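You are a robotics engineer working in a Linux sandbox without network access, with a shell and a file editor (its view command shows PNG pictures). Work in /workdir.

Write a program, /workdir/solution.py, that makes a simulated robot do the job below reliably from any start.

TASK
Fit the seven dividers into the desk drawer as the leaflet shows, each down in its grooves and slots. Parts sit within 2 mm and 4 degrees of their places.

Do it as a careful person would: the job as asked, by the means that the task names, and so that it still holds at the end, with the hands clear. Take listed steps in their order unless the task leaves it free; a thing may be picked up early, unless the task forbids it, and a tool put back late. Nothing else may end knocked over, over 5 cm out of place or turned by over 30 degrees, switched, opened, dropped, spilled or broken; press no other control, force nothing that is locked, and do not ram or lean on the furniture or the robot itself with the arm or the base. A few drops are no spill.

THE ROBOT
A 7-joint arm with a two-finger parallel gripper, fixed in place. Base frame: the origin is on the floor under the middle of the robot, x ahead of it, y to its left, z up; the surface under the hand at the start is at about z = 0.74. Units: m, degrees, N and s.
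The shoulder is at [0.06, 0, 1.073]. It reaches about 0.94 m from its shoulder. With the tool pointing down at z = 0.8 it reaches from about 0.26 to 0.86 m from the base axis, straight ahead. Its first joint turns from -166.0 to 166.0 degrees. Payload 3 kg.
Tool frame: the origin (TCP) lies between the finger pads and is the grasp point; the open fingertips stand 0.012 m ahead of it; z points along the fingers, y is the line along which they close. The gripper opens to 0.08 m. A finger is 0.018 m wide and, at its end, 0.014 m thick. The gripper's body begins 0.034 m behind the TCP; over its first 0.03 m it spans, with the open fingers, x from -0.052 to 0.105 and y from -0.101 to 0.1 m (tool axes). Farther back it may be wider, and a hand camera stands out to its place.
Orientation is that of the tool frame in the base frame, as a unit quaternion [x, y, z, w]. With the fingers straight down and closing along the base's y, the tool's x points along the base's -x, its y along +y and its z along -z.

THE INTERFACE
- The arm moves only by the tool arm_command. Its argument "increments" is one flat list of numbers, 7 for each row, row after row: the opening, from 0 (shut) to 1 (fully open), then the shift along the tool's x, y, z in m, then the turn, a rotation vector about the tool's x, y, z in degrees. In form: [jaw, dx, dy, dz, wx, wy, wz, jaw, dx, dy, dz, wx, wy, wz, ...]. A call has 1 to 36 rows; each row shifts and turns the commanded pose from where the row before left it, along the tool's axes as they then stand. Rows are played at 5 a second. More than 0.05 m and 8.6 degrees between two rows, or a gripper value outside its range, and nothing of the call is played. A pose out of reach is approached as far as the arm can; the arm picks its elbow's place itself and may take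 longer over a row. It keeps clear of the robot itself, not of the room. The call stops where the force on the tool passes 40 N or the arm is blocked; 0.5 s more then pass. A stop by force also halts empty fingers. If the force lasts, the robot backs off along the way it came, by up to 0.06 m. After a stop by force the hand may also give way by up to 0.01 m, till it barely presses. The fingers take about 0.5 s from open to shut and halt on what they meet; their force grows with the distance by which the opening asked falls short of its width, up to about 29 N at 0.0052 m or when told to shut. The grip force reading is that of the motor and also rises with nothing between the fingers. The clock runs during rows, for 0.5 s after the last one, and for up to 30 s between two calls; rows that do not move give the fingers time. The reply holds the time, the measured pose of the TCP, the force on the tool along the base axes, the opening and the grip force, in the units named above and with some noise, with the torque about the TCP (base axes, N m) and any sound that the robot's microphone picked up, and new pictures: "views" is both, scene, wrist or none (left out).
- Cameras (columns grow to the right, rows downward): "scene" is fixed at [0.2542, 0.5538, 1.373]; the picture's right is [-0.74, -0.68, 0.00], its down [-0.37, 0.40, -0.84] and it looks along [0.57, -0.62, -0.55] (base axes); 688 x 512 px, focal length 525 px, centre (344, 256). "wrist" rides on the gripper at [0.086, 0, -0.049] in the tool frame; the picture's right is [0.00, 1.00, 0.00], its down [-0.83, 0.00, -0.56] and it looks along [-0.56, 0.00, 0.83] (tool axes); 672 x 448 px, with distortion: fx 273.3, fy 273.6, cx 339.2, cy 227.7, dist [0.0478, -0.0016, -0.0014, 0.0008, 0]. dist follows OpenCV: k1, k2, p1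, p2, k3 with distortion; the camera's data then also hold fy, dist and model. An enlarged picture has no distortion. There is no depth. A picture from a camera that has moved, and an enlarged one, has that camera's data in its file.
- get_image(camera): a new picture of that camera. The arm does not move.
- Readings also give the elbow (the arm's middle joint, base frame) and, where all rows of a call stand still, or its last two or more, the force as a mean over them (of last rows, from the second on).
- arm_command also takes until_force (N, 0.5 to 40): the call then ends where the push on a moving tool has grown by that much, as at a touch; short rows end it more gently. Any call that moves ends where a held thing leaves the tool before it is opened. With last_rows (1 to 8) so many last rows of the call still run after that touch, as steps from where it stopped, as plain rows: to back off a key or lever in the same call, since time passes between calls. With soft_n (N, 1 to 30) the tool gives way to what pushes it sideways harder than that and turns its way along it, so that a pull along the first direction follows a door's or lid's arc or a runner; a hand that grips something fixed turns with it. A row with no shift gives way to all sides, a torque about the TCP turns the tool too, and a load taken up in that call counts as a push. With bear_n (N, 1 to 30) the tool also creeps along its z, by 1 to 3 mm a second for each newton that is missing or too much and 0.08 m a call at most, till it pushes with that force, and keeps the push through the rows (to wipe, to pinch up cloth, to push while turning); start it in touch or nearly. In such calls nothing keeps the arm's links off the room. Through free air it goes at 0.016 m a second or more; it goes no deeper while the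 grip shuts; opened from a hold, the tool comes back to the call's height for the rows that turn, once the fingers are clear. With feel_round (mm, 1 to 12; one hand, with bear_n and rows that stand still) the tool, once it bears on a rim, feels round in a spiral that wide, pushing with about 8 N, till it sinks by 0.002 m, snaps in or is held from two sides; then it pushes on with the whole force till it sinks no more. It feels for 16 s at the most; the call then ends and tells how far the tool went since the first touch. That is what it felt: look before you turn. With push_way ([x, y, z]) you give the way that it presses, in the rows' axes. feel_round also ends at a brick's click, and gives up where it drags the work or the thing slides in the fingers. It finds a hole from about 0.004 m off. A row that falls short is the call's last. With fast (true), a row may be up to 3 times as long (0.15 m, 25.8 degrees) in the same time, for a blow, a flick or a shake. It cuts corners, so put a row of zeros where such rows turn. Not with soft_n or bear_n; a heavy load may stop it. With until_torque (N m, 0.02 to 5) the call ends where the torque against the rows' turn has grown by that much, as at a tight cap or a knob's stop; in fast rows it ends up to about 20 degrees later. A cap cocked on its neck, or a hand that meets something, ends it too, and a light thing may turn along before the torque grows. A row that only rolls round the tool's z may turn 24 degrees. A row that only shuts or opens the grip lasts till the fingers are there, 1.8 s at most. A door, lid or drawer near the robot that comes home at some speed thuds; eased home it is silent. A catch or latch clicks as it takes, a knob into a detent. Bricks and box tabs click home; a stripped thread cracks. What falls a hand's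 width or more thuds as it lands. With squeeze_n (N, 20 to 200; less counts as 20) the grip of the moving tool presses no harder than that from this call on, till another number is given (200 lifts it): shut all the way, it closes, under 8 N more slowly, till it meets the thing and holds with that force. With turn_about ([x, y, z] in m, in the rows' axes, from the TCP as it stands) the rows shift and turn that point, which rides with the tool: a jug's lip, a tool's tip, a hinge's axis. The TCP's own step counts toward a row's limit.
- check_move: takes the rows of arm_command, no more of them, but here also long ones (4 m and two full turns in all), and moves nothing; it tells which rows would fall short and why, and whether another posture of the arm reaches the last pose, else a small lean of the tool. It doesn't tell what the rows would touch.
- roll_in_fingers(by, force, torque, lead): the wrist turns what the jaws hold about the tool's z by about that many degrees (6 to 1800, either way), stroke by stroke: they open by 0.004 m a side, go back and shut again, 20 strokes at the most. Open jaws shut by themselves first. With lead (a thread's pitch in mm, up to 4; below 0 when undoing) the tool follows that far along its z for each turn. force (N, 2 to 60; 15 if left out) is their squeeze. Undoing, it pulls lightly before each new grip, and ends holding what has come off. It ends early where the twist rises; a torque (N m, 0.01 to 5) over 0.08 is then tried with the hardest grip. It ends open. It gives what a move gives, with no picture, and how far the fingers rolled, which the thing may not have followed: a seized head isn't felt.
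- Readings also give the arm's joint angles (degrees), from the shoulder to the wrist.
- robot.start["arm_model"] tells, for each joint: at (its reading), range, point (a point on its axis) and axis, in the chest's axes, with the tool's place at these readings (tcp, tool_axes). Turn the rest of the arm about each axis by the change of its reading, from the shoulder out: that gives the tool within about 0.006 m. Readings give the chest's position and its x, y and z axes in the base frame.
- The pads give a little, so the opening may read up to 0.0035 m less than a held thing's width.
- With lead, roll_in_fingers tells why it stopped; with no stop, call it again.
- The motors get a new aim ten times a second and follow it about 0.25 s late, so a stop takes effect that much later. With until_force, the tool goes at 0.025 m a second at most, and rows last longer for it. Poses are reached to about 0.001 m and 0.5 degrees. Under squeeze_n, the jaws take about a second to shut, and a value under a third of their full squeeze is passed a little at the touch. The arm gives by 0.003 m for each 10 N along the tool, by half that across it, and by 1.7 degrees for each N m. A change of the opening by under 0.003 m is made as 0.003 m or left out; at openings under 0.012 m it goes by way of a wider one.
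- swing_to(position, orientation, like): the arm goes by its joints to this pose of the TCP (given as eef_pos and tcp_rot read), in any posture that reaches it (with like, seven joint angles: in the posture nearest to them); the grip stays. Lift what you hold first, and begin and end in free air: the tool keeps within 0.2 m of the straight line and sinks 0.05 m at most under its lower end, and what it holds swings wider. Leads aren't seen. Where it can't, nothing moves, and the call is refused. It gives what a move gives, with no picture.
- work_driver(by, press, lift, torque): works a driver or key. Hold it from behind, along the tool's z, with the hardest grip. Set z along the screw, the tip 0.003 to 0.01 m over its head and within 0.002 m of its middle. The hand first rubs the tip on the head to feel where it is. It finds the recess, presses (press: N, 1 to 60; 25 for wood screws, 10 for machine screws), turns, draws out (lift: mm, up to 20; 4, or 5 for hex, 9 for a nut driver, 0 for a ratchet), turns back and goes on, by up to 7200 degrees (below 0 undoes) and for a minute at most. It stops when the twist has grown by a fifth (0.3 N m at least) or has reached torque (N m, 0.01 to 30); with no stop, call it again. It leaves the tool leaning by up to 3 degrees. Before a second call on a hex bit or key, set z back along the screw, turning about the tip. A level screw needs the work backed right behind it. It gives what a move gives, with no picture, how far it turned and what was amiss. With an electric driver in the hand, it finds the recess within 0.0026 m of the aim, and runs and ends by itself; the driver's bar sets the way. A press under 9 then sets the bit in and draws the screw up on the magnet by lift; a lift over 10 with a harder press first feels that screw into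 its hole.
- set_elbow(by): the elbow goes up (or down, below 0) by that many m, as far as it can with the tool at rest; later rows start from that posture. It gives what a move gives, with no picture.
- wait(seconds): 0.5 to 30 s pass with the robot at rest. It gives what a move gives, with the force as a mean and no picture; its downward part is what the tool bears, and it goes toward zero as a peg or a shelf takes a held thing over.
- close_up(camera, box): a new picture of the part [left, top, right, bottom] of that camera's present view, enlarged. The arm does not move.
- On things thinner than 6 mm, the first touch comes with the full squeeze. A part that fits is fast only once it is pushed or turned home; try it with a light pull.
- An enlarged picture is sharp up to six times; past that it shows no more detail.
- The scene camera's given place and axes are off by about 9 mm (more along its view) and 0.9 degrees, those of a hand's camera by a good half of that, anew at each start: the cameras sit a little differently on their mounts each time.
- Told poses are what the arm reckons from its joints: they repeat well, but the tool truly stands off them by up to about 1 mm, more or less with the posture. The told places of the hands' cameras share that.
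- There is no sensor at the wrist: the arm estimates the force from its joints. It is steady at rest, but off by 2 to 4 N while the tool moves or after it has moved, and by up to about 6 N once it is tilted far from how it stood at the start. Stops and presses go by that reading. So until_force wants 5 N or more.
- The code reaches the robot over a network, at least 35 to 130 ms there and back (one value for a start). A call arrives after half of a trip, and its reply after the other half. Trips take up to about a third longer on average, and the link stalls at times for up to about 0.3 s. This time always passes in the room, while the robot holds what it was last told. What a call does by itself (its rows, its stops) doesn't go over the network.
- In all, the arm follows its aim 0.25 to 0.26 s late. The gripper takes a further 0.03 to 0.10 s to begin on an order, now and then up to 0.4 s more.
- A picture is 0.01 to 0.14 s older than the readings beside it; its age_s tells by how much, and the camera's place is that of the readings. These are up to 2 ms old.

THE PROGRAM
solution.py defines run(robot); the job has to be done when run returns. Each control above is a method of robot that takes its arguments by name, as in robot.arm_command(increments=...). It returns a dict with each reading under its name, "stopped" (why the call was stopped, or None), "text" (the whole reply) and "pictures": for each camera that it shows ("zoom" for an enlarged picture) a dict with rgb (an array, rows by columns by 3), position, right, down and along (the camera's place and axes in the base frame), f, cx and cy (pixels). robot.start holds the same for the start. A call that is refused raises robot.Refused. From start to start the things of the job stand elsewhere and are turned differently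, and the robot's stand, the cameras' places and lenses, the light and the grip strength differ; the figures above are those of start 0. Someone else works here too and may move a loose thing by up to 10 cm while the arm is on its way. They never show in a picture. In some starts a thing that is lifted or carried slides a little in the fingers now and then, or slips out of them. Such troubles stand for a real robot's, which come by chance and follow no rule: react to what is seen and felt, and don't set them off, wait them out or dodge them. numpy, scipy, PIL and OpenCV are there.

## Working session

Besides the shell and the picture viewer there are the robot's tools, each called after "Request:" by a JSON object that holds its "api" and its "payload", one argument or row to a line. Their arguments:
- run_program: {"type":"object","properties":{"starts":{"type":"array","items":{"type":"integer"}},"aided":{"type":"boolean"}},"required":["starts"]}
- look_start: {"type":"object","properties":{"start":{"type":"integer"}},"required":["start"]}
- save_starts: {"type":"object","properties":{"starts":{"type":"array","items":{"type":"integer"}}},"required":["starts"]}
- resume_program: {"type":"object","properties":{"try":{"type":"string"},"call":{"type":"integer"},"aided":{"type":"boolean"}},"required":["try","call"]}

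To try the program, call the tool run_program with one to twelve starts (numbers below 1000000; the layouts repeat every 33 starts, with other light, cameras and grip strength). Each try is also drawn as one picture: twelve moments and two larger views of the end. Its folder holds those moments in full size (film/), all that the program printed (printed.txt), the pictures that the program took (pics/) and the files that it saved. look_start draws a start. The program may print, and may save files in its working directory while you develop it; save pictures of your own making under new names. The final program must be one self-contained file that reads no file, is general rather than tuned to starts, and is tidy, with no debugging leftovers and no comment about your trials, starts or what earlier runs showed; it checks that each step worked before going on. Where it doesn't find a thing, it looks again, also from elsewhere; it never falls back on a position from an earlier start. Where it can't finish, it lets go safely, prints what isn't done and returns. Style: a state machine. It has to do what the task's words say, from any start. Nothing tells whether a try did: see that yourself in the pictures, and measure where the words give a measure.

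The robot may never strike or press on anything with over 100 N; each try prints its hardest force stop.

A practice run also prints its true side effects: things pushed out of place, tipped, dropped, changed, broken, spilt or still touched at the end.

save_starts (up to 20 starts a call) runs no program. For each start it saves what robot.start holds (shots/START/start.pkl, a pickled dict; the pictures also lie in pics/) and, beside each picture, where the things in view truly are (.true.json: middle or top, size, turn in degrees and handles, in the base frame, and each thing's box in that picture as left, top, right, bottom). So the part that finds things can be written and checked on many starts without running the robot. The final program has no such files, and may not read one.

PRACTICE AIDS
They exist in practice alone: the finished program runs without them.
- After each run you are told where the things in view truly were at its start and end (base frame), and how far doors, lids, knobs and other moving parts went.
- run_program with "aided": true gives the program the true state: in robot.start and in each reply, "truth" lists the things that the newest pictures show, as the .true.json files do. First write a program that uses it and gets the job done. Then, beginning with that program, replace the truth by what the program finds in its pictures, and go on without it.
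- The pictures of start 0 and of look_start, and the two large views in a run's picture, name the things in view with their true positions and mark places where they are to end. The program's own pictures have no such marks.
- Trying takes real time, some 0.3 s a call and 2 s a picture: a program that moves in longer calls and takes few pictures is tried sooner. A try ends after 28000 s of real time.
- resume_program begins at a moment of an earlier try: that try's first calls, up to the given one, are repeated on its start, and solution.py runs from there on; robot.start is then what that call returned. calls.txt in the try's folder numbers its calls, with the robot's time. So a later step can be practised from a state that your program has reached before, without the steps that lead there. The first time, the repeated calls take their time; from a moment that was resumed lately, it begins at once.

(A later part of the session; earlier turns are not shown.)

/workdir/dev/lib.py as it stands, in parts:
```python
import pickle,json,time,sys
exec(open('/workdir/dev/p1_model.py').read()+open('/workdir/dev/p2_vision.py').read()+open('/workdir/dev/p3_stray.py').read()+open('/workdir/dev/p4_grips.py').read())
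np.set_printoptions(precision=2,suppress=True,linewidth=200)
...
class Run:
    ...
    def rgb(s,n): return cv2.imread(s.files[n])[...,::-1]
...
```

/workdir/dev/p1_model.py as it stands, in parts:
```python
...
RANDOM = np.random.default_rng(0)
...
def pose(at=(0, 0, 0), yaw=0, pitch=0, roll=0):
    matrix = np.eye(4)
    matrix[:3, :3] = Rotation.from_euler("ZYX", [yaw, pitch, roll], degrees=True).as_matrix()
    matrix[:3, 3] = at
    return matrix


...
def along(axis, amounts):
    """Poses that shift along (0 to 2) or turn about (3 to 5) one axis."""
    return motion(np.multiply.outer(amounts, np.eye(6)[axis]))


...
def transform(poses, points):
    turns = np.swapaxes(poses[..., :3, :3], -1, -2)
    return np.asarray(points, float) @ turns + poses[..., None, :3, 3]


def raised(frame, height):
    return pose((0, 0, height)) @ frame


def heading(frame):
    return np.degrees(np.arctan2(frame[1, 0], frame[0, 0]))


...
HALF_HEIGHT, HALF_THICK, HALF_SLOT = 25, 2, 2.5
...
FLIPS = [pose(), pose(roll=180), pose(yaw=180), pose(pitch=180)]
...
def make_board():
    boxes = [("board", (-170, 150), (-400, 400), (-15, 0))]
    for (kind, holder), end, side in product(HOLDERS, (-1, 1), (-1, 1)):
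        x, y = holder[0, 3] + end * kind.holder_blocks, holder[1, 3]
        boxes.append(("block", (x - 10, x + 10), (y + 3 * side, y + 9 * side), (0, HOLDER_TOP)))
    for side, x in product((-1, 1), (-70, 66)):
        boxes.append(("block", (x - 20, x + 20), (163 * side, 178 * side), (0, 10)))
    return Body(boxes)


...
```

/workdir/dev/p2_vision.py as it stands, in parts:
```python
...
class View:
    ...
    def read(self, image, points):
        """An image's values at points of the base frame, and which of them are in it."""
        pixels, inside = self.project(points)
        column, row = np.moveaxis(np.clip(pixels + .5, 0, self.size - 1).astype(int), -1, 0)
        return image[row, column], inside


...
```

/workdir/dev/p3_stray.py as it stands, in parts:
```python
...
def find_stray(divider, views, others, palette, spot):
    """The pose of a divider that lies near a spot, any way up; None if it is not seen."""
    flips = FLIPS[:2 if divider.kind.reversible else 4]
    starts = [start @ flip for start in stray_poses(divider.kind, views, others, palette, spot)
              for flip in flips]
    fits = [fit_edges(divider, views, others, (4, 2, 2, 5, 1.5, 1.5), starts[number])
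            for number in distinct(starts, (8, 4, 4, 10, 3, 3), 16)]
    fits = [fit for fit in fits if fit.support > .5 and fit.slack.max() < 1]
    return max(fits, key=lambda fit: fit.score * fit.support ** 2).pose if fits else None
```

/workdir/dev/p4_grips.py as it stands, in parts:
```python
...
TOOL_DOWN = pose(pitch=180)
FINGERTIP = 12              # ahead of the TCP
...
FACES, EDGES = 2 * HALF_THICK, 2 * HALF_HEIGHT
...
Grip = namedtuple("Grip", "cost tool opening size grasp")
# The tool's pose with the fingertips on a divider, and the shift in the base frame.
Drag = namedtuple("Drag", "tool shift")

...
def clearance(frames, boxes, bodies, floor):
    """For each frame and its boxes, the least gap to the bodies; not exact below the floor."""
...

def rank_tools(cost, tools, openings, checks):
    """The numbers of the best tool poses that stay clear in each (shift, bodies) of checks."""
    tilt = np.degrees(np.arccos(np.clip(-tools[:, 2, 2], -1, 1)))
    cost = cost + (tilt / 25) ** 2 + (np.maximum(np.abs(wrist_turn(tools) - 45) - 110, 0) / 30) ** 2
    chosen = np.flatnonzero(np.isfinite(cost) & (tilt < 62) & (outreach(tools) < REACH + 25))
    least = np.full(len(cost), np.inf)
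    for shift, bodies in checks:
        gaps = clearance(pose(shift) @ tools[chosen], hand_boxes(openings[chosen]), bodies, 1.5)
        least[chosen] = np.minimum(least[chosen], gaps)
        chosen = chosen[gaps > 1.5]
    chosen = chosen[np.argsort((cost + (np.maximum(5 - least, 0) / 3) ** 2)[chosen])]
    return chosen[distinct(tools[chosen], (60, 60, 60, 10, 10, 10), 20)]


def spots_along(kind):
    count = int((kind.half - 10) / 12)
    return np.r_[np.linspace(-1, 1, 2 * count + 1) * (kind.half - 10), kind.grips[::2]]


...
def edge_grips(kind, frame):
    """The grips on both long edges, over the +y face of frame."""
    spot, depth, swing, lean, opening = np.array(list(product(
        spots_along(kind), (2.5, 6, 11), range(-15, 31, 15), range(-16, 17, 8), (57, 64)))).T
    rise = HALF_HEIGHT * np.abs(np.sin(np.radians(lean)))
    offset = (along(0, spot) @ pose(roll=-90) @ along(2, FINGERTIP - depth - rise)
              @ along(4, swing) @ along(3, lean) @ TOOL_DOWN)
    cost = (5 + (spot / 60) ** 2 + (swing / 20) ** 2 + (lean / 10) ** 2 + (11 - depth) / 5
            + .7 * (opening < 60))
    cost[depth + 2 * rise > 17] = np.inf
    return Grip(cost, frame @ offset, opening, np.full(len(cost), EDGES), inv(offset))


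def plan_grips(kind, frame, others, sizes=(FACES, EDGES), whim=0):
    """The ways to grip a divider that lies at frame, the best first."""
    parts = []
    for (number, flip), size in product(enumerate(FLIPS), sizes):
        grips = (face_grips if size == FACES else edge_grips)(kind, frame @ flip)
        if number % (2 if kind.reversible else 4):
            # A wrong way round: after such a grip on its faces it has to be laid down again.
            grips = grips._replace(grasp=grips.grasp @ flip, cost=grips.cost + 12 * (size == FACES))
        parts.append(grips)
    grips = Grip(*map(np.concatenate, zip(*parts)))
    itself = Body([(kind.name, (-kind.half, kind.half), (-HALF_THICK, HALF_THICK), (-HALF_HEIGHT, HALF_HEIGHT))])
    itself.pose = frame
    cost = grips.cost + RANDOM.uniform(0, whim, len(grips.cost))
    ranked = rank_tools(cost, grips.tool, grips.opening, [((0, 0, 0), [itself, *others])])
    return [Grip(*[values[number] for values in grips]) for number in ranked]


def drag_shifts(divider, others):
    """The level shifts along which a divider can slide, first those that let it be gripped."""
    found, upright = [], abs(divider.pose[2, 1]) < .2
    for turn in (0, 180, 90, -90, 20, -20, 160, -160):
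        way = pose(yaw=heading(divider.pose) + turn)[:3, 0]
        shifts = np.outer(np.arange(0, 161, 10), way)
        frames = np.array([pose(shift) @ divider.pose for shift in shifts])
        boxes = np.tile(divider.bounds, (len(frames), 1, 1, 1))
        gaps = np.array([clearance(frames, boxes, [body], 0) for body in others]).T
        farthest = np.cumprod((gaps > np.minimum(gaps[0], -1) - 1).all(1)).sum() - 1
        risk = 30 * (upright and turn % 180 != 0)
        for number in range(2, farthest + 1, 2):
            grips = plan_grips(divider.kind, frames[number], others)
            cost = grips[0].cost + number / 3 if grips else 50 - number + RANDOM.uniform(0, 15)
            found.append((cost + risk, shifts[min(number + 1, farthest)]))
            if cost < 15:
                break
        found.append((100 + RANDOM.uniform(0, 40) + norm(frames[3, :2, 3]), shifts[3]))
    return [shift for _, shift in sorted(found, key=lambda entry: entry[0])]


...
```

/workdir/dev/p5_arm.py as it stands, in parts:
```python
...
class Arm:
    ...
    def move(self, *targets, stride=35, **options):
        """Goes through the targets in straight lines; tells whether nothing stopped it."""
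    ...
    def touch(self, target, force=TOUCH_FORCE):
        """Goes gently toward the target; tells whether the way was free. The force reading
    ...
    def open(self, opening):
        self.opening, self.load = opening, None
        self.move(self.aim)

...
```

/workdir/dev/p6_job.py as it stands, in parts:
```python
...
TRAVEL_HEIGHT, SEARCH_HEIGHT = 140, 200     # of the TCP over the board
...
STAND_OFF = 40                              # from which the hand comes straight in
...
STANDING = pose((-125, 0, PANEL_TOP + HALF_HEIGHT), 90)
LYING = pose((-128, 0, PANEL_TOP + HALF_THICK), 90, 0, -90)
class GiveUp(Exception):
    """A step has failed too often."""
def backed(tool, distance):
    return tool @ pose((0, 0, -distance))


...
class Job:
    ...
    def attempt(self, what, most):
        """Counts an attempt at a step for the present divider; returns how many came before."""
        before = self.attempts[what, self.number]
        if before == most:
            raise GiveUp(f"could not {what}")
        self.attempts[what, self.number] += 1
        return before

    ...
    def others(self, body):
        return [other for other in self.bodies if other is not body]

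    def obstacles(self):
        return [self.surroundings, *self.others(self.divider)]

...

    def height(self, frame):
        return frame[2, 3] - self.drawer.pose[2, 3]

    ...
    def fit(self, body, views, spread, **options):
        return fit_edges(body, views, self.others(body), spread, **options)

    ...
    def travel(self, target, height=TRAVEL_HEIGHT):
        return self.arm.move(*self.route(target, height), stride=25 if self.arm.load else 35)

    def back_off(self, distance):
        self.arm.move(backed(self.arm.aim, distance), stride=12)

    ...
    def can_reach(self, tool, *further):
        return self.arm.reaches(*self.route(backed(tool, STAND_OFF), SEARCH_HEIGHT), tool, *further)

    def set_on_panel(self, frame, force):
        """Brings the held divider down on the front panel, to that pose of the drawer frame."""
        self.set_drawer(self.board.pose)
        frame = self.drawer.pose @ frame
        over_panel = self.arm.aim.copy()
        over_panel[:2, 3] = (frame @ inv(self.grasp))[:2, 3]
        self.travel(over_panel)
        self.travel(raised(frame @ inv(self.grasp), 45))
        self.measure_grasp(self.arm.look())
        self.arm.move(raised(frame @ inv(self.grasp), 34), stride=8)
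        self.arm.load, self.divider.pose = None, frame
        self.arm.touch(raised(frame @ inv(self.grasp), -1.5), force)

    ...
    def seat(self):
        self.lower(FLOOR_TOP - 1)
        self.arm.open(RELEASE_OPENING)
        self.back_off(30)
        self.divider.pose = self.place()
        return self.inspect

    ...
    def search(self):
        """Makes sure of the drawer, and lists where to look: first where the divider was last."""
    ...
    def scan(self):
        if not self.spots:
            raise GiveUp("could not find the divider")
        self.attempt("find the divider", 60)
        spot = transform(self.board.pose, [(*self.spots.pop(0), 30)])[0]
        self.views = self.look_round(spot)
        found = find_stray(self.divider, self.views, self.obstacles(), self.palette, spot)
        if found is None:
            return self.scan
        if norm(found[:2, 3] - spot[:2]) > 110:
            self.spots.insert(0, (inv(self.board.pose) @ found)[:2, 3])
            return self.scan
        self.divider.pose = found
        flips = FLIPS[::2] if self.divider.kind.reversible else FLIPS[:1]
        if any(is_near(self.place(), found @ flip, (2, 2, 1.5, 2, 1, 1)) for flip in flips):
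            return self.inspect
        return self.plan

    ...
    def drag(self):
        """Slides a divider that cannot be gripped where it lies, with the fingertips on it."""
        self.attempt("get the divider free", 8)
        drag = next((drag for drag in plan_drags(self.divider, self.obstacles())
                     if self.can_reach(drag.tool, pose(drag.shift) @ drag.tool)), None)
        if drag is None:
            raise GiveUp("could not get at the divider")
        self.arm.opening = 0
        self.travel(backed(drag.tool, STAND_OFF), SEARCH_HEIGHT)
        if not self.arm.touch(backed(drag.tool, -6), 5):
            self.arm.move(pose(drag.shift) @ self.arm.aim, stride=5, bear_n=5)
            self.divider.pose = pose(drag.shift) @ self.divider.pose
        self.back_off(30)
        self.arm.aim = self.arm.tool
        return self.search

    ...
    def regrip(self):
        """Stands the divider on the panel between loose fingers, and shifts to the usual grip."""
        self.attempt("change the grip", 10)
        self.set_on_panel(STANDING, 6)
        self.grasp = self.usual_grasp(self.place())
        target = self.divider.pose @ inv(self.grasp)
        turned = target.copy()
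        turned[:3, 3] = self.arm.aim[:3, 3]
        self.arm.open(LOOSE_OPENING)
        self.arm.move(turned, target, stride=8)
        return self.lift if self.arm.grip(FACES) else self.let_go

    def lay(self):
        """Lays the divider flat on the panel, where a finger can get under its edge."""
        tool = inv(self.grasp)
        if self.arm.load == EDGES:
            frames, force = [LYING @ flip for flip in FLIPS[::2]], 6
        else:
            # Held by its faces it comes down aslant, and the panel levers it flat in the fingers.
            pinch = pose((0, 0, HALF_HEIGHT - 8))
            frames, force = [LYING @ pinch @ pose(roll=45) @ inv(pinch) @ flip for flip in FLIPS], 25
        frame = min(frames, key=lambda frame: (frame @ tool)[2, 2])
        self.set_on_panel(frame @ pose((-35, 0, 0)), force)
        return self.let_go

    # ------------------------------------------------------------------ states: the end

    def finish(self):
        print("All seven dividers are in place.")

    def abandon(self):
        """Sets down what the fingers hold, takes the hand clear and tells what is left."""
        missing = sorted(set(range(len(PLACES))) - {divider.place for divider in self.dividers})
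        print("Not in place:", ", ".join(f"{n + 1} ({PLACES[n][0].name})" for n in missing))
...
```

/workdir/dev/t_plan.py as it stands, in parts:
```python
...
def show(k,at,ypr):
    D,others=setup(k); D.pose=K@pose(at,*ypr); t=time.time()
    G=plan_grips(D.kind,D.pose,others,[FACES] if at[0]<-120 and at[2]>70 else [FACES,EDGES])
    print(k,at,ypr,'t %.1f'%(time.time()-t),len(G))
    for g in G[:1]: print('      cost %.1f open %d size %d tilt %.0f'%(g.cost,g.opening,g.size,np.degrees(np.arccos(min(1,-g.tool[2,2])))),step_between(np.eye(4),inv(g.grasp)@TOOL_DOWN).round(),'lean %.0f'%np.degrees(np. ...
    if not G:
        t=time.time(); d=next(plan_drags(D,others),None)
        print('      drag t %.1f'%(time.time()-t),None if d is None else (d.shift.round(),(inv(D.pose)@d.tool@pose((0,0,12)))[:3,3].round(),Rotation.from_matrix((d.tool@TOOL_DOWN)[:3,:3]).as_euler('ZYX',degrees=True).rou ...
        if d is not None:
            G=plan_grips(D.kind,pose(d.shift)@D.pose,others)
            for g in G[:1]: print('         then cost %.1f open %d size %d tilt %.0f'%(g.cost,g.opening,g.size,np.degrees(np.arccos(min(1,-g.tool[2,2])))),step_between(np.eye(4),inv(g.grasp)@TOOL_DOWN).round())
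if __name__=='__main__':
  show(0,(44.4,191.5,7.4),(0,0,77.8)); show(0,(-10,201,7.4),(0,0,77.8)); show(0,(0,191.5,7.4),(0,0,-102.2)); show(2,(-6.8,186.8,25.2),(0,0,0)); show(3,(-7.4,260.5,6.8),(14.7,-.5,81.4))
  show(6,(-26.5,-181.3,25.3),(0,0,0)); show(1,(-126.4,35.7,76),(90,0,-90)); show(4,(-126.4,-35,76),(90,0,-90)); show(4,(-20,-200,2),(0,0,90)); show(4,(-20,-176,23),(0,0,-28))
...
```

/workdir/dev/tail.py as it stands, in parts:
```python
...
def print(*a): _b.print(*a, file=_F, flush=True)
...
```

```bash
cd /workdir/dev; cat > sum.py <<'E'
import sys,glob,re
# compact summary: per start, the chain of recovery states
for d in sorted(glob.glob('/workdir/runs/%s_*'%sys.argv[1])):
    T=open(d+'/trace.txt').read().split('\n')
    out=[]
    for l in T:
        m=re.match(r'(\w+)\[(\w+)\] (\d+)-\d+ (> (\w+)|SLIPPED) ?(.*)',l)
        if m:
            st,k,n,_,nx,info=m.groups()
            if nx is None: out.append('\n  #%s %s slip@%s'%(k,st,n))
            elif st=='scan' and nx!='scan':
                p=re.findall(r'\[([^\]]*)\]',info); f=lambda s:','.join('%.0f'%float(x) for x in s.split())
                out.append('(%s|%s)'%(f(p[0]),f(p[1]))+('!err %s'%f(p[2]) if len(p)>2 and max(abs(float(x)) for x in p[2].split())>2.5 else ''))
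            elif st=='scan': out.append('scan')
            elif st=='plan': out.append('twin' if nx=='locate' else ('E' if 'size 50' in info else 'F')+info.split('lean ')[-1] if nx=='take' else '')
            elif st in('take','lift','regrip','pick') and nx=='let_go': out.append('%s-FAIL@%s'%(st,n))
            elif st in('drag','lay','regrip','press','stand_back'): out.append(st+'@'+n)
            elif st=='align' and nx!='enter' or st=='enter' and nx!='seat' or st=='inspect' and nx!='choose' or st=='review' and nx not in('finish','None') or st=='carry' or st=='locate': out.append('%s[%s]>%s@%s'%(st,k,nx,n))
        elif l.startswith(('Stopped','Traceback')): out.append('\n  '+l)
        elif l.startswith('   !') and re.search('passed|blocked|over 40|limit',l): out.append('FORCE@'+l.split()[1])
    print(d.split('/')[-1],' '.join(o for o in out if o))
E
python3 sum.py 018; grep -h "^review" ../runs/018*/trace.txt; grep -h '   !' ../runs/018_start16/trace.txt | grep -v "as much as was asked\|induced\|out of reach" | cut -c1-330
```

```text
018_start1 
  #0 carry slip@20 (45,72,45|-106,13,-94) E0 lay@42 (-128,35,76|-90,0,91) F35 
  #1 carry slip@91 (-10,270,25|-180,0,-0) F0 
  #1 lift slip@111 (-8,270,25|0,-0,0) F0 
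  #2 carry slip@157 (-4,315,25|0,0,-0) F0 
  #3 carry slip@201 (-1,40,87|-0,0,-0) F0 
  #4 carry slip@247 (-23,-235,25|-0,0,0) F0 
  #5 carry slip@291 (-17,-229,43|0,-0,-0) F0 
  #6 carry slip@340 (-23,-253,20|-4,0,-90) E8 lay@362 (-126,-34,76|90,0,-91) F35
018_start10 
  #0 carry slip@20 (46,83,46|-114,14,-96) E0 lay@42 (-128,36,76|-90,0,91) F35 regrip@71 
  #1 carry slip@104 (10,239,20|-169,-0,-90) E0 lay@126 (-129,36,76|90,0,-90) F35 regrip@156 (-10,316,25|180,0,5) F0 
  #2 carry slip@208 (-1,188,8|-180,-0,-77) twin (-1,188,8|-180,-0,-77) drag@257 (49,190,7|-0,0,77) drag@271 (0,190,7|180,-0,-77) drag@285 (70,190,7|-0,0,77) drag@299 (1,190,7|180,-0,-77) drag@313 (71,189,7|-0,0,77) drag@327 (59,190,7|180,-0,-77) drag@341 (59,190,7|-0,0,77) drag@355 (12,192,7|179,0,-78) 
  Stopped: could not get the divider free
018_start16 
  #0 carry slip@20 (2,228,63|-136,-4,-99) E0 lay@42 (-127,36,76|-90,0,91) F35 
  #1 carry slip@94 (-12,271,43|-178,-0,0) F0 
  #2 carry slip@139 (0,50,31|180,-0,-180) F0 FORCE@167 lay@161 (-125,-35,76|-91,0,91) F35 regrip@192 
  #3 carry slip@234 (-7,209,25|0,0,0) F0 
  #4 carry slip@282 (-17,-92,81|1,-0,-0) F0 
  #5 carry slip@328 (-11,-258,25|-0,-0,-0) F0 
  #6 carry slip@377 (-20,-262,25|-0,-0,0) F0
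018_start6 
  #0 carry slip@20 (27,36,63|-100,12,-2) F0 
  #0 carry slip@42 (29,21,61|82,-12,1) F0 
  #1 carry slip@88 (-14,280,25|15,0,-13) F8 
  #1 regrip slip@110 (-26,208,23|-168,-0,-24) F15 regrip@132 
  #2 pick slip@163 (-13,315,25|-0,0,-0) F0 
  #2 carry slip@189 (-9,237,25|-0,0,-0) F0 regrip@211 
  #3 carry slip@249 (-6,183,25|-0,0,0) drag@260 (-75,184,25|180,-0,-0) F0 regrip@285 
  #4 carry slip@323 (-28,-38,61|17,2,-89) E0 lay@345 (-128,-35,76|90,0,-91) F35 
  #5 carry slip@399 (-28,5,78|0,7,-0) F0 
  #6 carry slip@443 (-15,-255,25|-0,0,-0) F0
018_start9 
  #0 carry slip@20 (31,116,53|-119,16,-98) E0 lay@42 (-128,38,76|90,-0,-91) F35 regrip@70 
  #1 carry slip@114 (-11,270,25|-172,0,-0) F0 
  #2 carry slip@162 scan scan (-28,315,25|-0,0,0) F0 
  #3 carry slip@226 (4,117,83|0,-2,-0) F0 enter[3]>align@254 
  #4 carry slip@283 (-11,-206,25|0,-0,0) F0 
  #5 carry slip@343 (-21,-285,25|1,-0,0) F0 
  #6 carry slip@390 (-26,-169,33|0,-0,0) drag@401 (-13,-170,32|1,0,-0) drag@415 (-7,-169,32|1,0,-0) drag@429 (7,-165,31|1,0,-0) 
  Stopped: could not get at the divider
review[None] 409-414 > None [np.float64(0.9), np.float64(0.87), np.float64(0.79), np.float64(0.85), np.float64(0.74), np.float64(0.83), np.float64(0.92)][np.float64(0.1), np.float64(0.1), np.float64(0.3), np.float64(0.3), np.float64(0.3), np.float64(0.4), np.float64(0.3)]
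review[None] 414-419 > None [np.float64(0.85), np.float64(0.86), np.float64(0.67), np.float64(0.81), np.float64(0.66), np.float64(0.77), np.float64(0.91)][np.float64(0.0), np.float64(0.1), np.float64(0.2), np.float64(0.1), np.float64(0.3), np.float64(0.2), np.float64(0.0)]
review[None] 480-485 > None [np.float64(0.89), np.float64(0.86), np.float64(0.73), np.float64(0.79), np.float64(0.73), np.float64(0.79), np.float64(0.89)][np.float64(0.1), np.float64(0.1), np.float64(0.3), np.float64(0.4), np.float64(0.3), np.float64(0.5), np.float64(0.4)]
   ! 167 t: 321.0 | contact_force: [-3.9, -0.5, 18.4] | width: 0.012 | stops so far: 1, the hardest at 44 N | stopped in row 3: the force on the tool passed its limit at 44 N (the readings are from after the stop); the commanded pose is now the measured one
```

```bash
cd /workdir/dev; awk '/carry\[6\]/,0' ../runs/018_start9/trace.txt | cut -c1-210; python3 - <<'E'
exec(open('/workdir/dev/lib.py').read())
R=Run('018_start9')
for n in range(401,408):
    e=R.calls[n]; r=e[4]
    print(n,e[2],{k:v for k,v in e[3].items() if k!='increments'},len(e[3].get('increments',[]))//7,np.array(r.get('eef_pos',0))*1000,r.get('contact_force'),r.get('stopped'))
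print(R.calls[405][4]['text'][-500:])
ims=[R.rgb(n) for n in sorted(R.files) if n>=396][:3]
cv2.imwrite('/workdir/pics/o.png',np.hstack(ims)[...,::-1])
E
```

```text
carry[6] 390-390 SLIPPED
scan[6] 395-400 > plan at [ -25.6 -169.3   33.2] ypr [ 0.5 -0.1  0.1] err [-0.2  0.7 -0.1] tilt 0
plan[6] 401-400 > drag 
   ! 403 t: 705.3 | contact_force: [-1.1, -1.0, 2.3] | width: 0.0 | stopped in row 12: the force on the tool changed by as much as was asked; the commanded pose now lies on the row's line, as far along as the t
   ! 404 t: 706.5 | contact_force: [0.3, -0.8, -1.0] | width: 0.0 | stopped in row 3: the force on the tool changed by as much as was asked; the commanded pose now lies on the row's line, as far along as the to
drag[6] 401-406 > search at [  84.4 -168.4   33.2] ypr [ 0.5 -0.1  0.1] hand at [  87.2 -185.5   95.6] ypr [-79.6  21.4   4.9] cpu 3
scan[6] 409-414 > plan at [ -13.1 -170.1   32.4] ypr [ 1.3  0.2 -0.3] err [-1.7  0.9 -0.9] tilt 0
plan[6] 415-414 > drag 
   ! 417 t: 744.3 | contact_force: [-1.0, -1.4, 0.8] | width: 0.0 | stopped in row 12: the force on the tool changed by as much as was asked; the commanded pose now lies on the row's line, as far along as the t
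   ! 418 t: 745.5 | contact_force: [-1.5, -0.7, 1.4] | width: 0.0 | stopped in row 3: the force on the tool changed by as much as was asked; the commanded pose now lies on the row's line, as far along as the to
drag[6] 415-420 > search at [  76.9 -168.    32.4] ypr [ 1.3  0.2 -0.3] hand at [  63.1 -185.8   96.2] ypr [-93.7  24.1  -1.1] cpu 3
scan[6] 423-428 > plan at [  -6.9 -168.7   32. ] ypr [ 1.3  0.3 -0.4] err [-1.6  1.3 -1.3] tilt 0
plan[6] 429-428 > drag 
   ! 431 t: 785.9 | contact_force: [-1.0, -1.1, 0.1] | width: 0.0 | stopped in row 12: the force on the tool changed by as much as was asked; the commanded pose now lies on the row's line, as far along as the t
   ! 432 t: 787.2 | contact_force: [-0.3, -0.7, 0.2] | width: 0.0 | stopped in row 3: the force on the tool changed by as much as was asked; the commanded pose now lies on the row's line, as far along as the to
drag[6] 429-434 > search at [  83.1 -166.7   32. ] ypr [ 1.3  0.3 -0.4] hand at [ 124.2 -191.3   86.7] ypr [138.6 -26.4 -29.6] cpu 3
scan[6] 437-442 > plan at [   7.2 -164.7   31.4] ypr [ 0.8  0.5 -0.1] err [-1.4  0.2 -1.9] tilt 0
plan[6] 443-442 > drag 
Stopped: could not get at the divider
Not in place: 7 (short)
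abandon[6] 443-445 > None 
401 check_move {} 8 0 None None
402 arm_command {} 11 [ 652.1 -198.8  860.7] [0.4, -0.8, -1.0] None
403 arm_command {'until_force': 5} 14 [ 652.9 -185.1  824.7] [-1.1, -1.0, 2.3] stopped in row 12: the force on the tool changed by as much as was asked; the commanded pose now lies on the row's line, as far along as the tool got
404 arm_command {'until_force': 8} 4 [ 652.8 -184.9  824.8] [0.3, -0.8, -1.0] stopped in row 3: the force on the tool changed by as much as was asked; the commanded pose now lies on the row's line, as far along as the tool got
405 arm_command {'bear_n': 5} 24 [ 763.2 -184.5  824.3] [-0.6, -2.2, 5.3] None
406 arm_command {} 5 [ 762.5 -194.7  850.3] [-0.1, -1.3, -1.5] None
407 arm_command {} 19 [645.2  -8.6 954. ] [-0.4, -1.2, -0.8] None
t: 711.9
eef_pos: [0.7632, -0.1845, 0.8243]
tcp_rot: [0.635, 0.748, 0.152, -0.116]
contact_force: [-0.6, -2.2, 5.3]
mean force: [-0.67, -1.98, 5.09]
torque: [-0.1, 0.13, -0.11]
width: 0.0
grip_force: 21.8
joint angles: [-6.1, 55.8, -19.8, 71.5, 41.2, 67.4, 41.5]
elbow: [0.36, -0.0599, 1.186]
joints allow a turn about the tool's z of: [80.0, -280.0]
chest position: [-0.0, 0.0, 1.0729]
chest axes: [[1.0, 0.0, 0.0001], [0.0, 1.0, 0.0], [-0.0001, 0.0, 1.0]]
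```

View /workdir/pics/o.png

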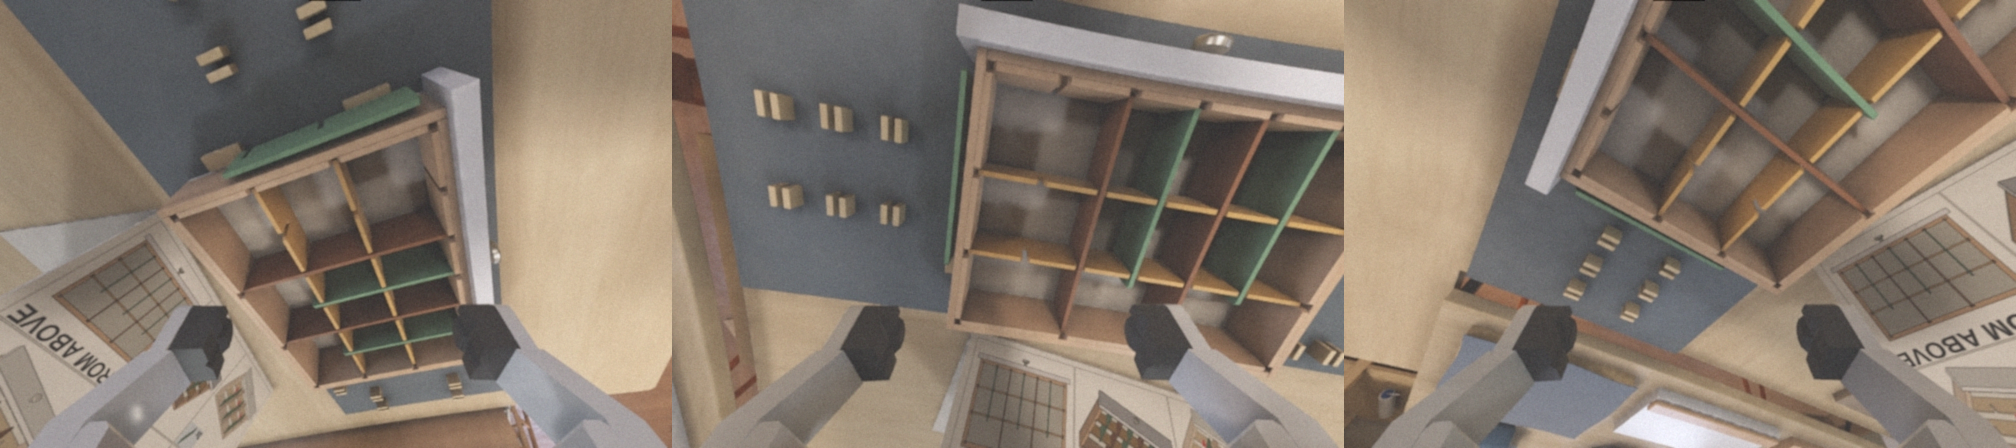

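```bash
cd /workdir/dev; cat > t_calls.py <<'E'
exec(open('/workdir/dev/lib.py').read())
R=Run(sys.argv[1]); F=R.fits[5][3]['fit'][0]
for n in range(int(sys.argv[2]),int(sys.argv[3])+1):
    e=R.calls[n]; r=e[4]
    if 'eef_pos' not in r or e[2]!='arm_command': print(n,e[2]); continue
    T=pose(np.array(r['eef_pos'])*1000); T[:3,:3]=Rotation.from_quat(r['tcp_rot']).as_matrix(); T=inv(F)@T@TOOL_DOWN
    print(n,{k:v for k,v in e[3].items() if k!='increments'},len(e[3].get('increments',[]))//7,T[:3,3].round(1),Rotation.from_matrix(T[:3,:3]).as_euler('ZYX',degrees=True).round(),'w %.1f'%(r['width']*1000),r.get('contact_force'),(r.get('stopped') or '')[:50])
E
python3 t_calls.py 018_start16 161 170;  python3 t_calls.py 018_start16 186 200; grep "\[2\]" ../runs/018_start16/trace.txt | cut -c1-150
```

```text
161 {} 8 [-146.8   26.9  133.6] [-0.  1.  0.] w 4.0 [-1.0, 0.5, -0.6] 
162 {} 21 [-146.9   26.4  114.4] [-89.  -0.  45.] w 4.0 [-1.5, -1.2, 0.5] 
163 get_image
164 {} 4 [-147.2   26.2  103.7] [-89.   0.  44.] w 4.0 [-2.1, -0.1, -0.3] 
165 {'until_force': 25} 11 [-143.9   26.3   88. ] [-90.   0.  46.] w 4.7 [6.0, -1.5, 12.7] stopped in row 9: the force on the tool changed by
166 {'until_force': 28} 8 [-151.9   26.1   72.3] [-89.  -0.  45.] w 17.9 [-2.5, 1.2, 27.9] 
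167 {'until_force': 31} 4 [-150.6   25.2   77.9] [-90.   0.  46.] w 12.0 [-3.9, -0.5, 18.4] stopped in row 3: the force on the tool passed its
168 {'until_force': 34} 5 [-150.3   25.3   73.6] [-90.  -0.  45.] w 14.4 [-11.6, -1.4, 31.8] 
169 {} 3 [-149.1   25.    83.3] [-90.  -0.  47.] w 26.2 [-1.6, -1.3, -0.2] 
170 {} 6 [-176.5   26.3   88.2] [-90.  -0.  47.] w 26.2 [-0.8, -0.4, -1.1] 
186 {'until_force': 25} 8 [-141.1  -76.1   89.2] [ 77.   8. -55.] w 4.0 [-2.5, -0.1, -3.0] 
187 {'until_force': 28} 4 [-143.3  -77.4   95.6] [ 77.   8. -56.] w 4.0 [-1.7, -1.1, -2.2] 
188 {} 3 [-143.3  -77.4   95.6] [ 77.   8. -56.] w 4.0 [-1.7, -1.0, -2.2] 
189 {'until_force': 20} 10 [-143.2  -77.4  125.4] [ 77.   8. -56.] w 4.0 [-2.6, -0.2, -1.8] 
190 {} 6 [-143.2  -77.4  161.9] [ 77.   8. -56.] w 4.0 [-2.9, -0.8, -2.4] 
191 get_image
192 {} 6 [-125.6  -42.1  162.6] [ 77.   8. -56.] w 4.0 [-2.8, -0.6, -1.6] 
193 {} 12 [-126.4  -42.6  152.2] [91. 16.  0.] w 4.0 [-2.7, -0.6, 1.3] 
194 get_image
195 {} 4 [-126.2  -42.2  140.9] [91. 16.  0.] w 4.0 [-3.0, -0.5, -0.2] 
196 {'until_force': 6} 11 [-126.   -42.9  108.4] [91. 16.  0.] w 4.0 [-3.1, -1.2, 1.2] stopped in row 10: the force on the tool changed b
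197 {'until_force': 9} 3 [-125.9  -42.9  108.3] [91. 16.  0.] w 4.0 [-4.2, -1.1, 8.6] 
198 {} 3 [-126.   -42.9  108.3] [91. 16.  0.] w 12.0 [-3.8, -1.2, 1.1] 
199 {} 6 [-125.9  -47.3  105.8] [90.  0.  0.] w 12.0 [-1.2, 0.0, -0.5] 
200 {} 3 [-125.9  -47.3  105.7] [90.  0.  0.] w 4.0 [-1.2, 0.0, -0.5] 
carry[2] 139-139 SLIPPED
scan[2] 144-149 > plan at [ 0.1 50.1 30.9] ypr [ 179.9   -0.1 -180. ] err [0.2 0.3 0.2] tilt 0
plan[2] 150-150 > take cost 12.4 open 20 size 4 tilt 0 turn -13 tool [ 54.   0. -14.   0. 180.   0.] lean 0
take[2] 151-157 > lift w 4.0 tool [ 54.   0. -14.   0. 180.   0.]
lift[2] 158-160 > lay w 4.0 tool [  54.5   -0.4  -17.3   -0.3 -179.5   -0. ]
lay[2] 161-168 > let_go 
scan[2] 173-178 > plan at [-124.7  -35.4   76. ] ypr [-90.7   0.   91.2] err [ 2.2 -0.9  0.3] tilt 90
plan[2] 179-180 > take cost 6.2 open 36 size 4 tilt 57 turn 89 tool [-49.   0.  14.   0.  15.   0.] lean 35
take[2] 181-188 > lift w 4.0 tool [-49.2   0.   14.    0.   15.    0. ]
lift[2] 189-191 > regrip w 4.0 tool [-49.1  -0.4  14.3   0.   15.7   0.3]
regrip[2] 192-200 > lift w 4.0 tool [-54.   0.  14.   0.  -0.   0.]
lift[2] 201-203 > carry w 4.0 tool [-53.9  -0.3  13.9  -0.   -0.    0.2]
align[2] 206-217 > enter ends y [-0.18 -0.39] x -0.36 z [66.28 66.3 ] grasp [ 53.79   0.16 -13.72   0.02   0.07  -0.21]
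enter[2] 218-219 > seat ends y [0.22 0.08] x -0.29 z [54.69 55.61] grasp [ 53.97   0.16 -13.32   0.02  -0.19  -0.2 ]
inspect[2] 223-226 > choose [ 0.37  0.15  0.03  0.04 -0.07 -0.04] 0.74
```

```bash
cd /workdir/dev; python3 - <<'E'
s=open('p1_model.py').read()
s=s.replace("(163 * side, 178 * side), (0, 10))","(163 * side, 178 * side), (0, 8))")
open('p1_model.py','w').write(s)

s=open('p4_grips.py').read()
a=s.index('def drag_shifts'); 
s=s[:a]+'''def slides(divider, others):
    """The level paths of two legs, as (corner, end), on which a divider meets nothing."""
    steps, upright, found = np.arange(0, 161, 5), abs(divider.pose[2, 1]) < .2, []
    for turn, bend in product((0, 90, 180, 270), (90, -90)):
        first, second = [np.outer(steps, pose(yaw=heading(divider.pose) + yaw)[:3, 0])
                         for yaw in (turn, turn + bend)]
        frames = np.tile(divider.pose, (len(steps) ** 2, 1, 1))
        frames[:, :3, 3] += (first[:, None] + second).reshape(-1, 3)
        boxes = np.tile(divider.bounds, (len(frames), 1, 1, 1))
        gaps = np.array([clearance(frames, boxes, [body], 0) for body in others]).T
        free = (gaps > np.minimum(gaps[0], -1) - 1).all(1).reshape(len(steps), -1)
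        free = np.cumprod(free[:, :1], axis=0) * np.cumprod(free, axis=1)
        tight = 1 - cv2.blur(free.astype(float), (1, 3))
        for a, b in np.argwhere(free):
            toppling = upright * steps[a if turn % 180 else b]
            cost = steps[a] + steps[b] + 60 * tight[a, b] + 5 * toppling
            found.append((cost, first[a], first[a] + second[b]))
    return [path for _, *path in sorted(found, key=lambda entry: entry[0])]


def drag_paths(divider, others, stir):
    """The paths that end where a divider can be gripped; then, or to stir it, any that turn or
    tip it."""
    tried = [np.zeros(3)]
    for corner, end in [] if stir else slides(divider, others):
        if len(tried) < 60 and norm(tried - end, axis=1).min() > 19:
            tried.append(end)
            grips = plan_grips(divider.kind, pose(end) @ divider.pose, others)
            if grips and grips[0].cost < 15 + len(tried) / 5:
                last = end - corner if norm(end - corner) else end
                yield corner, end + 10 * last / norm(last)
    for length, spread in ((50, 20), (25, 20), (25, 90)):
        for yaw in RANDOM.permutation([90, -90]) + RANDOM.uniform(-spread, spread, 2):
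            yield np.zeros(3), length * pose(yaw=heading(divider.pose) + yaw)[:3, 0]


def plan_drags(divider, others, stir):
    """The ways to drag a divider to a better place with the fingertips, the best first."""
    count, frame = 1500, divider.pose
    up = 1 if abs(frame[2, 1]) > .35 else 2
    points = RANDOM.uniform(-.8, .8, (count, 3)) * divider.bounds[0, :, 1]
    points[:, up] = np.sign(frame[2, up]) * divider.bounds[0, up, 1]
    tips = RANDOM.uniform((-6, -8, FINGERTIP), (6, 8, FINGERTIP), (count, 3))
    tools = (along(3, RANDOM.normal(0, 12, count)) @ along(4, RANDOM.normal(0, 12, count))
             @ along(5, RANDOM.uniform(0, 360, count)) @ TOOL_DOWN)
    tools[:, :3, 3] = transform(frame, points) - transform(tools, tips[:, None])[:, 0]
    squareness = np.abs(tools[:, :3, 2] @ frame[:3, up])
    cost = (((points / (40, 10, 15)) ** 2).sum(1) + ((tips[:, :2] / 8) ** 2).sum(1)
            + 30 * (1 - squareness))
    for corner, end in drag_paths(divider, others, stir):
        shifts = np.r_[np.linspace(0, corner, 8), np.linspace(corner, end, 8)]
        for number in rank_tools(cost, tools, np.zeros(count), shifts, others)[:5]:
            yield Drag(tools[number], corner, end)


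'''
s=s.replace('''# The tool's pose with the fingertips on a divider, and the shift in the base frame.
Drag = namedtuple("Drag", "tool shift")''','''# The tool's pose with the fingertips on a divider, and its two shifts in the base frame.
Drag = namedtuple("Drag", "tool corner end")''')
s=s.replace('''def rank_tools(cost, tools, openings, checks):
    """The numbers of the best tool poses that stay clear in each (shift, bodies) of checks."""''','''def rank_tools(cost, tools, openings, shifts, bodies):
    """The numbers of the best tool poses that stay clear of the bodies at each of the shifts."""''')
s=s.replace("    for shift, bodies in checks:\n","    for shift in shifts:\n")
s=s.replace("[((0, 0, 0), [itself, *others])])","[(0, 0, 0)], [itself, *others])")
open('p4_grips.py','w').write(s)

s=open('p6_job.py').read()
a=s.index('        self.attempt("get the divider free", 8)'); b=s.index("        self.back_off(30)\n        self.arm.aim = self.arm.tool")
s=s[:a]+'''        stir = self.attempt("get the divider free", 9) % 2 == 1
        for tool, *shifts in plan_drags(self.divider, self.obstacles(), stir):
            if self.can_reach(tool, *[pose(shift) @ tool for shift in shifts]):
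                break
        else:
            raise GiveUp("could not get at the divider")
        self.arm.opening = 0
        self.travel(backed(tool, STAND_OFF), SEARCH_HEIGHT)
        if not self.arm.touch(backed(tool, -6), 5):
            self.arm.move(*[pose(shift) @ self.arm.aim for shift in shifts], stride=5, bear_n=5)
            self.divider.pose = pose(shifts[-1]) @ self.divider.pose
'''+s[b:]
s=s.replace("def set_on_panel(self, frame, force):","def set_on_panel(self, frame):")
s=s.replace("self.arm.touch(raised(frame @ inv(self.grasp), -1.5), force)","self.arm.touch(raised(frame @ inv(self.grasp), -1.5), 6)")
s=s.replace("self.set_on_panel(STANDING, 6)","self.set_on_panel(STANDING)")
a=s.index('        tool = inv(self.grasp)\n        if self.arm.load == EDGES:'); b=s.index("    # ------------------------------------------------------------------ states: the end")
s=s[:a]+'''        by_faces = self.arm.load == FACES
        frames = [LYING @ flip for flip in FLIPS[::2]]
        if by_faces:
            # It comes down aslant, and the panel then levers it flat in the fingers.
            pinch = pose((0, 0, HALF_HEIGHT - 8))
            frames = [LYING @ pinch @ pose(roll=45) @ inv(pinch) @ flip for flip in FLIPS]
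        frame = min(frames, key=lambda frame: (frame @ inv(self.grasp))[2, 2])
        self.set_on_panel(frame @ pose((-35, 0, 0)))
        if by_faces:
            self.arm.move(raised(self.divider.pose @ inv(self.grasp), 2), stride=3)
        return self.let_go

'''+s[b:]
s=s.replace("found = find_stray(self.divider, self.views, self.obstacles(), self.palette, spot)","found = find_stray(self.divider, self.views, self.obstacles(), self.palette, spot)")
open('p6_job.py','w').write(s)

s=open('t_plan.py').read()
s=s.replace("next(plan_drags(D,others),None)","next(plan_drags(D,others,False),None)").replace("d.shift.round(),","d.corner.round(),d.end.round(),").replace("pose(d.shift)","pose(d.end)")
s=s.replace("show(0,(44.4,191.5,7.4),(0,0,77.8)); show(0,(-10,201,7.4),(0,0,77.8)); show(0,(0,191.5,7.4),(0,0,-102.2));","show(3,(-1,188,7.4),(0,0,77)); show(3,(50,190,7.4),(0,0,77)); show(6,(-25.6,-169.3,33.2),(0,0,0)); show(1,(39,193,7.2),(0,0,77.8));")
open('t_plan.py','w').write(s)
E
time python3 t_plan.py
```

```text
3 (-1, 188, 7.4) (0, 0, 77) t 0.3 0
      drag t 2.4 (array([0., 0., 0.]), array([12., 49.,  0.]), array([23.,  2., -0.]), array([83., 10., -6.]))
3 (50, 190, 7.4) (0, 0, 77) t 0.2 0
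      drag t 2.7 (array([0., 0., 0.]), array([-11.,  49.,   0.]), array([  1.,   2., -10.]), array([ 52.,  14., -13.]))
6 (-25.6, -169.3, 33.2) (0, 0, 0) t 0.2 0
      drag t 2.7 (array([100.,   0.,   0.]), array([110.,   0.,   0.]), array([18., -7., 24.]), array([-81.,   9.,   4.]))
         then cost 1.2 open 20 size 4 tilt 0 [54.  0. 14.  0. -0.  0.]
1 (39, 193, 7.2) (0, 0, 77.8) t 0.3 0
      drag t 0.6 (array([0., 0., 0.]), array([ 14., -48.,  -0.]), array([101.,   2.,  10.]), array([2., 6., 1.]))
2 (-6.8, 186.8, 25.2) (0, 0, 0) t 0.3 0
      drag t 4.9 (array([40.,  0.,  0.]), array([50.,  0.,  0.]), array([-6.,  0., 25.]), array([-43.,   5.,   1.]))
         then cost 1.7 open 20 size 4 tilt 15 [-98.   0.  14.   0.  15.   0.]
3 (-7.4, 260.5, 6.8) (14.7, -0.5, 81.4) t 0.3 2
      cost 7.7 open 64 size 50 tilt 1 [ 37.   6.   0. -82.  -0.   0.] lean 8
6 (-26.5, -181.3, 25.3) (0, 0, 0) t 0.3 0
      drag t 3.7 (array([-60.,   0.,   0.]), array([-70.,   0.,   0.]), array([16., -2., 25.]), array([-89.,   0.,  -1.]))
         then cost 0.8 open 20 size 4 tilt 0 [-68.   0.  14.   0.  -0.   0.]
1 (-126.4, 35.7, 76) (90, 0, -90) t 0.6 20
      cost 5.6 open 36 size 4 tilt 55 [-0.  0. 14.  0. -0.  0.] lean 35
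4 (-126.4, -35, 76) (90, 0, -90) t 0.4 20
      cost 5.6 open 36 size 4 tilt 55 [-35.   0.  14.   0.  -0.   0.] lean 35
4 (-20, -200, 2) (0, 0, 90) t 0.2 0
      drag t 2.3 (array([-80.,   0.,   0.]), array([-90.,   0.,   0.]), array([28.,  2.,  7.]), array([-81.,   4.,  -1.]))
         then cost 8.5 open 64 size 50 tilt 15 [-68.  10.   0. -89. -12.  12.]
4 (-20, -176, 23) (0, 0, -28) t 0.4 0
      drag t 5.1 (array([ -0., -15.,   0.]), array([-70., -15.,   0.]), array([-17.,  -3.,   3.]), array([-77.,  22.,  -2.]))
         then cost 2.1 open 26 size 4 tilt 20 [-68.   0.  14.   0. -15.   0.]
2 (-6, 180, 24) (0, 0, 35) t 0.6 0
      drag t 3.6 (array([40.,  0.,  0.]), array([50.,  0.,  0.]), array([-35.,   3.,   2.]), array([-179.,    5.,   35.]))
         then cost 2.9 open 23 size 4 tilt 27 [98.  0. 14.  0. -0.  0.]
2 (-6, 270, 2) (0, 0, 90) t 0.2 0
      drag t 2.2 (array([0., 0., 0.]), array([ -0., -50.,  -0.]), array([  9.,   2., -10.]), array([80.,  4., -0.]))
5 (-20, -260, 20) (0, 0, 90) t 0.2 0
      drag t 3.3 (array([0., 0., 0.]), array([  0., -30.,   0.]), array([-2.,  2.,  3.]), array([ 2., -2.,  5.]))
2 (-6, 168, 35) (0, 0, 0) t 0.4 0
      drag t 1.8 (array([40.,  0.,  0.]), array([50.,  0.,  0.]), array([ 3.,  1., 25.]), array([150.,   2.,   7.]))
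         then cost 1.6 open 20 size 4 tilt 0 [-86.   0.  22.   0.  -0.   0.]
real	0m44.858s
user	0m43.140s
sys	0m1.273s
```

```bash
cd /workdir/dev; python3 - <<'E'
s=open('p4_grips.py').read()
s=s.replace("spots_along(kind), (2.5, 6, 11), range(-15, 31, 15), range(-16, 17, 8), (57, 64)))).T","spots_along(kind), (1, 2.5, 6, 11), range(-15, 31, 15), range(-18, 19, 6), (57, 64)))).T")
s=s.replace("""+ (11 - depth) / 5
            + .7 * (opening < 60))""","""+ 4 / depth
            + .7 * (opening < 60))""")
s=s.replace('''def drag_paths(''','''def settled(divider):
    """The pose that a nearly flat divider takes once it is off whatever props it up."""
    frame = divider.pose
    if abs(frame[2, 1]) < .9:
        return frame
    lowest = transform(frame, list(product(*divider.bounds[0])))[:, 2].min()
    return pose((*frame[:2, 3], lowest + HALF_THICK), heading(frame), 0, np.copysign(90, frame[2, 1]))


def drag_paths(''')
s=s.replace("pose(end) @ divider.pose, others)","pose(end) @ settled(divider), others)")
open('p4_grips.py','w').write(s)
s=open('p3_stray.py').read()
s=s.replace('''"""The pose of a divider that lies near a spot, any way up; None if it is not seen."""''','''"""The poses in which a divider is seen near a spot, any way up; the likeliest first."""''')
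s=s.replace("    return max(fits, key=lambda fit: fit.score * fit.support ** 2).pose if fits else None","    return [fit.pose for fit in sorted(fits, key=lambda fit: -fit.score * fit.support ** 2)]")
open('p3_stray.py','w').write(s)
s=open('p6_job.py').read()
s=s.replace('''        found = find_stray(self.divider, self.views, self.obstacles(), self.palette, spot)
''','''        seen = find_stray(self.divider, self.views, self.obstacles(), self.palette, spot)
        found = next(filter(self.is_possible, seen), None)
''')
s=s.replace('''    def height(self, frame):''','''    def is_possible(self, frame):
        """Whether the divider could lie at frame without passing through the kit."""
        return clearance(frame[None], self.divider.boxes[None], self.others(self.divider), -6)[0] > -6

    def height(self, frame):''')
s=s.replace('9) % 2 == 1','9) % 3 == 2')
open('p6_job.py','w').write(s)
s=open('t_plan.py').read()
s=s.replace("pose(d.end)@D.pose","pose(d.end)@settled(D)")
open('t_plan.py','w').write(s)
E
time python3 t_plan.py | cut -c1-150; cat t_find.py
```

```text
3 (-1, 188, 7.4) (0, 0, 77) t 0.5 0
      drag t 2.0 (array([60.,  0.,  0.]), array([70.,  0.,  0.]), array([-4.,  2., -3.]), array([89.,  7.,  8.]))
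         then cost 8.1 open 64 size 50 tilt 0 [ 74.  10.   0. -90.  -0.   0.]
3 (50, 190, 7.4) (0, 0, 77) t 0.4 1
      cost 13.1 open 64 size 50 tilt 1 [ 98.   6.   0. -78.  -0.   0.] lean 12
6 (-25.6, -169.3, 33.2) (0, 0, 0) t 0.2 0
      drag t 2.2 (array([100.,   0.,   0.]), array([110.,   0.,   0.]), array([-40.,  -6.,  24.]), array([-91.,  11.,   3.]))
         then cost 1.2 open 20 size 4 tilt 0 [54.  0. 14.  0. -0.  0.]
1 (39, 193, 7.2) (0, 0, 77.8) t 0.5 1
      cost 11.1 open 64 size 50 tilt 0 [104.   4.   0. -78.  -0.   0.] lean 12
2 (-6.8, 186.8, 25.2) (0, 0, 0) t 0.3 0
      drag t 4.0 (array([40.,  0.,  0.]), array([50.,  0.,  0.]), array([-15.,   2.,  25.]), array([78., -2., -4.]))
         then cost 1.7 open 20 size 4 tilt 15 [-98.   0.  14.   0.  15.   0.]
3 (-7.4, 260.5, 6.8) (14.7, -0.5, 81.4) t 0.6 8
      cost 7.1 open 64 size 50 tilt 3 [ 25.   7.   0. -84.  -0.   0.] lean 6
6 (-26.5, -181.3, 25.3) (0, 0, 0) t 0.2 0
      drag t 3.3 (array([-60.,   0.,   0.]), array([-70.,   0.,   0.]), array([ 9., -1., 25.]), array([71.,  3.,  0.]))
         then cost 0.8 open 20 size 4 tilt 0 [-68.   0.  14.   0.  -0.   0.]
1 (-126.4, 35.7, 76) (90, 0, -90) t 0.6 20
      cost 5.6 open 36 size 4 tilt 55 [-0.  0. 14.  0. -0.  0.] lean 35
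4 (-126.4, -35, 76) (90, 0, -90) t 0.4 20
      cost 5.6 open 36 size 4 tilt 55 [-35.   0.  14.   0.  -0.   0.] lean 35
4 (-20, -200, 2) (0, 0, 90) t 0.3 0
      drag t 2.6 (array([-60.,   0.,   0.]), array([-70.,   0.,   0.]), array([19.,  2., -7.]), array([-92.,  13.,   3.]))
         then cost 7.9 open 64 size 50 tilt 0 [-68.  10.   0.   0. 127. 127.]
4 (-20, -176, 23) (0, 0, -28) t 0.4 0
      drag t 4.4 (array([ -0., -15.,   0.]), array([-70., -15.,   0.]), array([-59.,  -1.,   2.]), array([-78.,  29.,  22.]))
         then cost 2.1 open 26 size 4 tilt 20 [-68.   0.  14.   0. -15.   0.]
2 (-6, 180, 24) (0, 0, 35) t 0.5 0
      drag t 3.5 (array([40.,  0.,  0.]), array([50.,  0.,  0.]), array([-22.,   2.,  -9.]), array([96., 38., -3.]))
         then cost 2.9 open 23 size 4 tilt 27 [98.  0. 14.  0. -0.  0.]
2 (-6, 270, 2) (0, 0, 90) t 0.4 0
      drag t 2.6 (array([0., 0., 0.]), array([ 2., 50.,  0.]), array([-1.,  2.,  9.]), array([87.,  4.,  4.]))
5 (-20, -260, 20) (0, 0, 90) t 0.4 6
      cost 7.0 open 64 size 50 tilt 6 [ -0.   7.   0. -84.  -0.   0.] lean 6
2 (-6, 168, 35) (0, 0, 0) t 0.3 0
      drag t 1.5 (array([40.,  0.,  0.]), array([50.,  0.,  0.]), array([-3.,  7., 24.]), array([87.,  5., -1.]))
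         then cost 1.6 open 20 size 4 tilt 0 [-86.   0.  22.   0.  -0.   0.]
exec(open('/workdir/dev/lib.py').read())
ims=[]
def test(R,tag,D,views,others,P,truth,spot):
    t=time.time(); p=find_stray(D,views,others,P,spot); t1=time.time()
    if p is None: print(tag,'none'); return None
    D.pose=p
    tr=min((x for x in truth if x['name'].startswith(D.kind.name)),key=lambda x:norm(np.array(x['centre'])*1000-p[:3,3]))
    f=fit_edges(D,views,others,(1,1,1,1,1,1),tries=0)
    print(tag,'t %.1f'%(t1-t),'err',(p[:3,3]-np.array(tr['centre'])*1000).round(1),'tilt',tr['tilt'],round(np.degrees(np.arccos(p[2,2]))),'sup %.2f'%f.support,desc(R,p))
    E=P.evidence(views[2],D.kind,views[2].render(others)[1]); im=cv2.resize(((E+1)*127).astype(np.uint8),(336,224),interpolation=cv2.INTER_AREA); im=np.dstack([im]*3)
    cv2.putText(im,tag,(5,15),0,.55,(255,0,0),2); ims.append(im)
    return p
for d in sorted(glob.glob('runs/01[56]_*')):
    R=Run(d.split('/')[-1]); F=[e for e in R.log if e[0]=='fallen']; S=[e for e in R.log if e[0]=='scan']
    if not F and not S: continue
    P=palette_of(R); found={}
    for e in F:
        for b,p in zip(R.bodies,e[5]): b.pose=p
        for k,p in found.items(): R.divs[k].pose=p
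        Su=make_surroundings(); Su.pose=R.board.pose; D=R.divs[e[1]]
        spot=e[2][:3,3].copy(); spot[2]=785
        p=test(R,d[5:]+' k%d'%e[1],D,[R.view(n,c) for n,c in zip(e[3],e[4])],[b for b in R.bodies if b is not D]+[Su],P,e[6],spot)
        if p is not None: found[e[1]]=p
    for i,e in enumerate(S[:1] if '016_start11' in d else S):
        D,views,others=scan_of(R,i); c=views[0].camera@pose(roll=10)
        test(R,d[5:]+' s%d'%i,D,views,others,P,e[5],c[:3,3]+250*c[:3,2])
ims+=[ims[0]*0]*(-len(ims)%6)
cv2.imwrite('pics/sheet.png',np.vstack([np.hstack(ims[i:i+6]) for i in range(0,len(ims),6)])[...,::-1])
real	0m35.844s
user	0m34.947s
sys	0m1.003s
```

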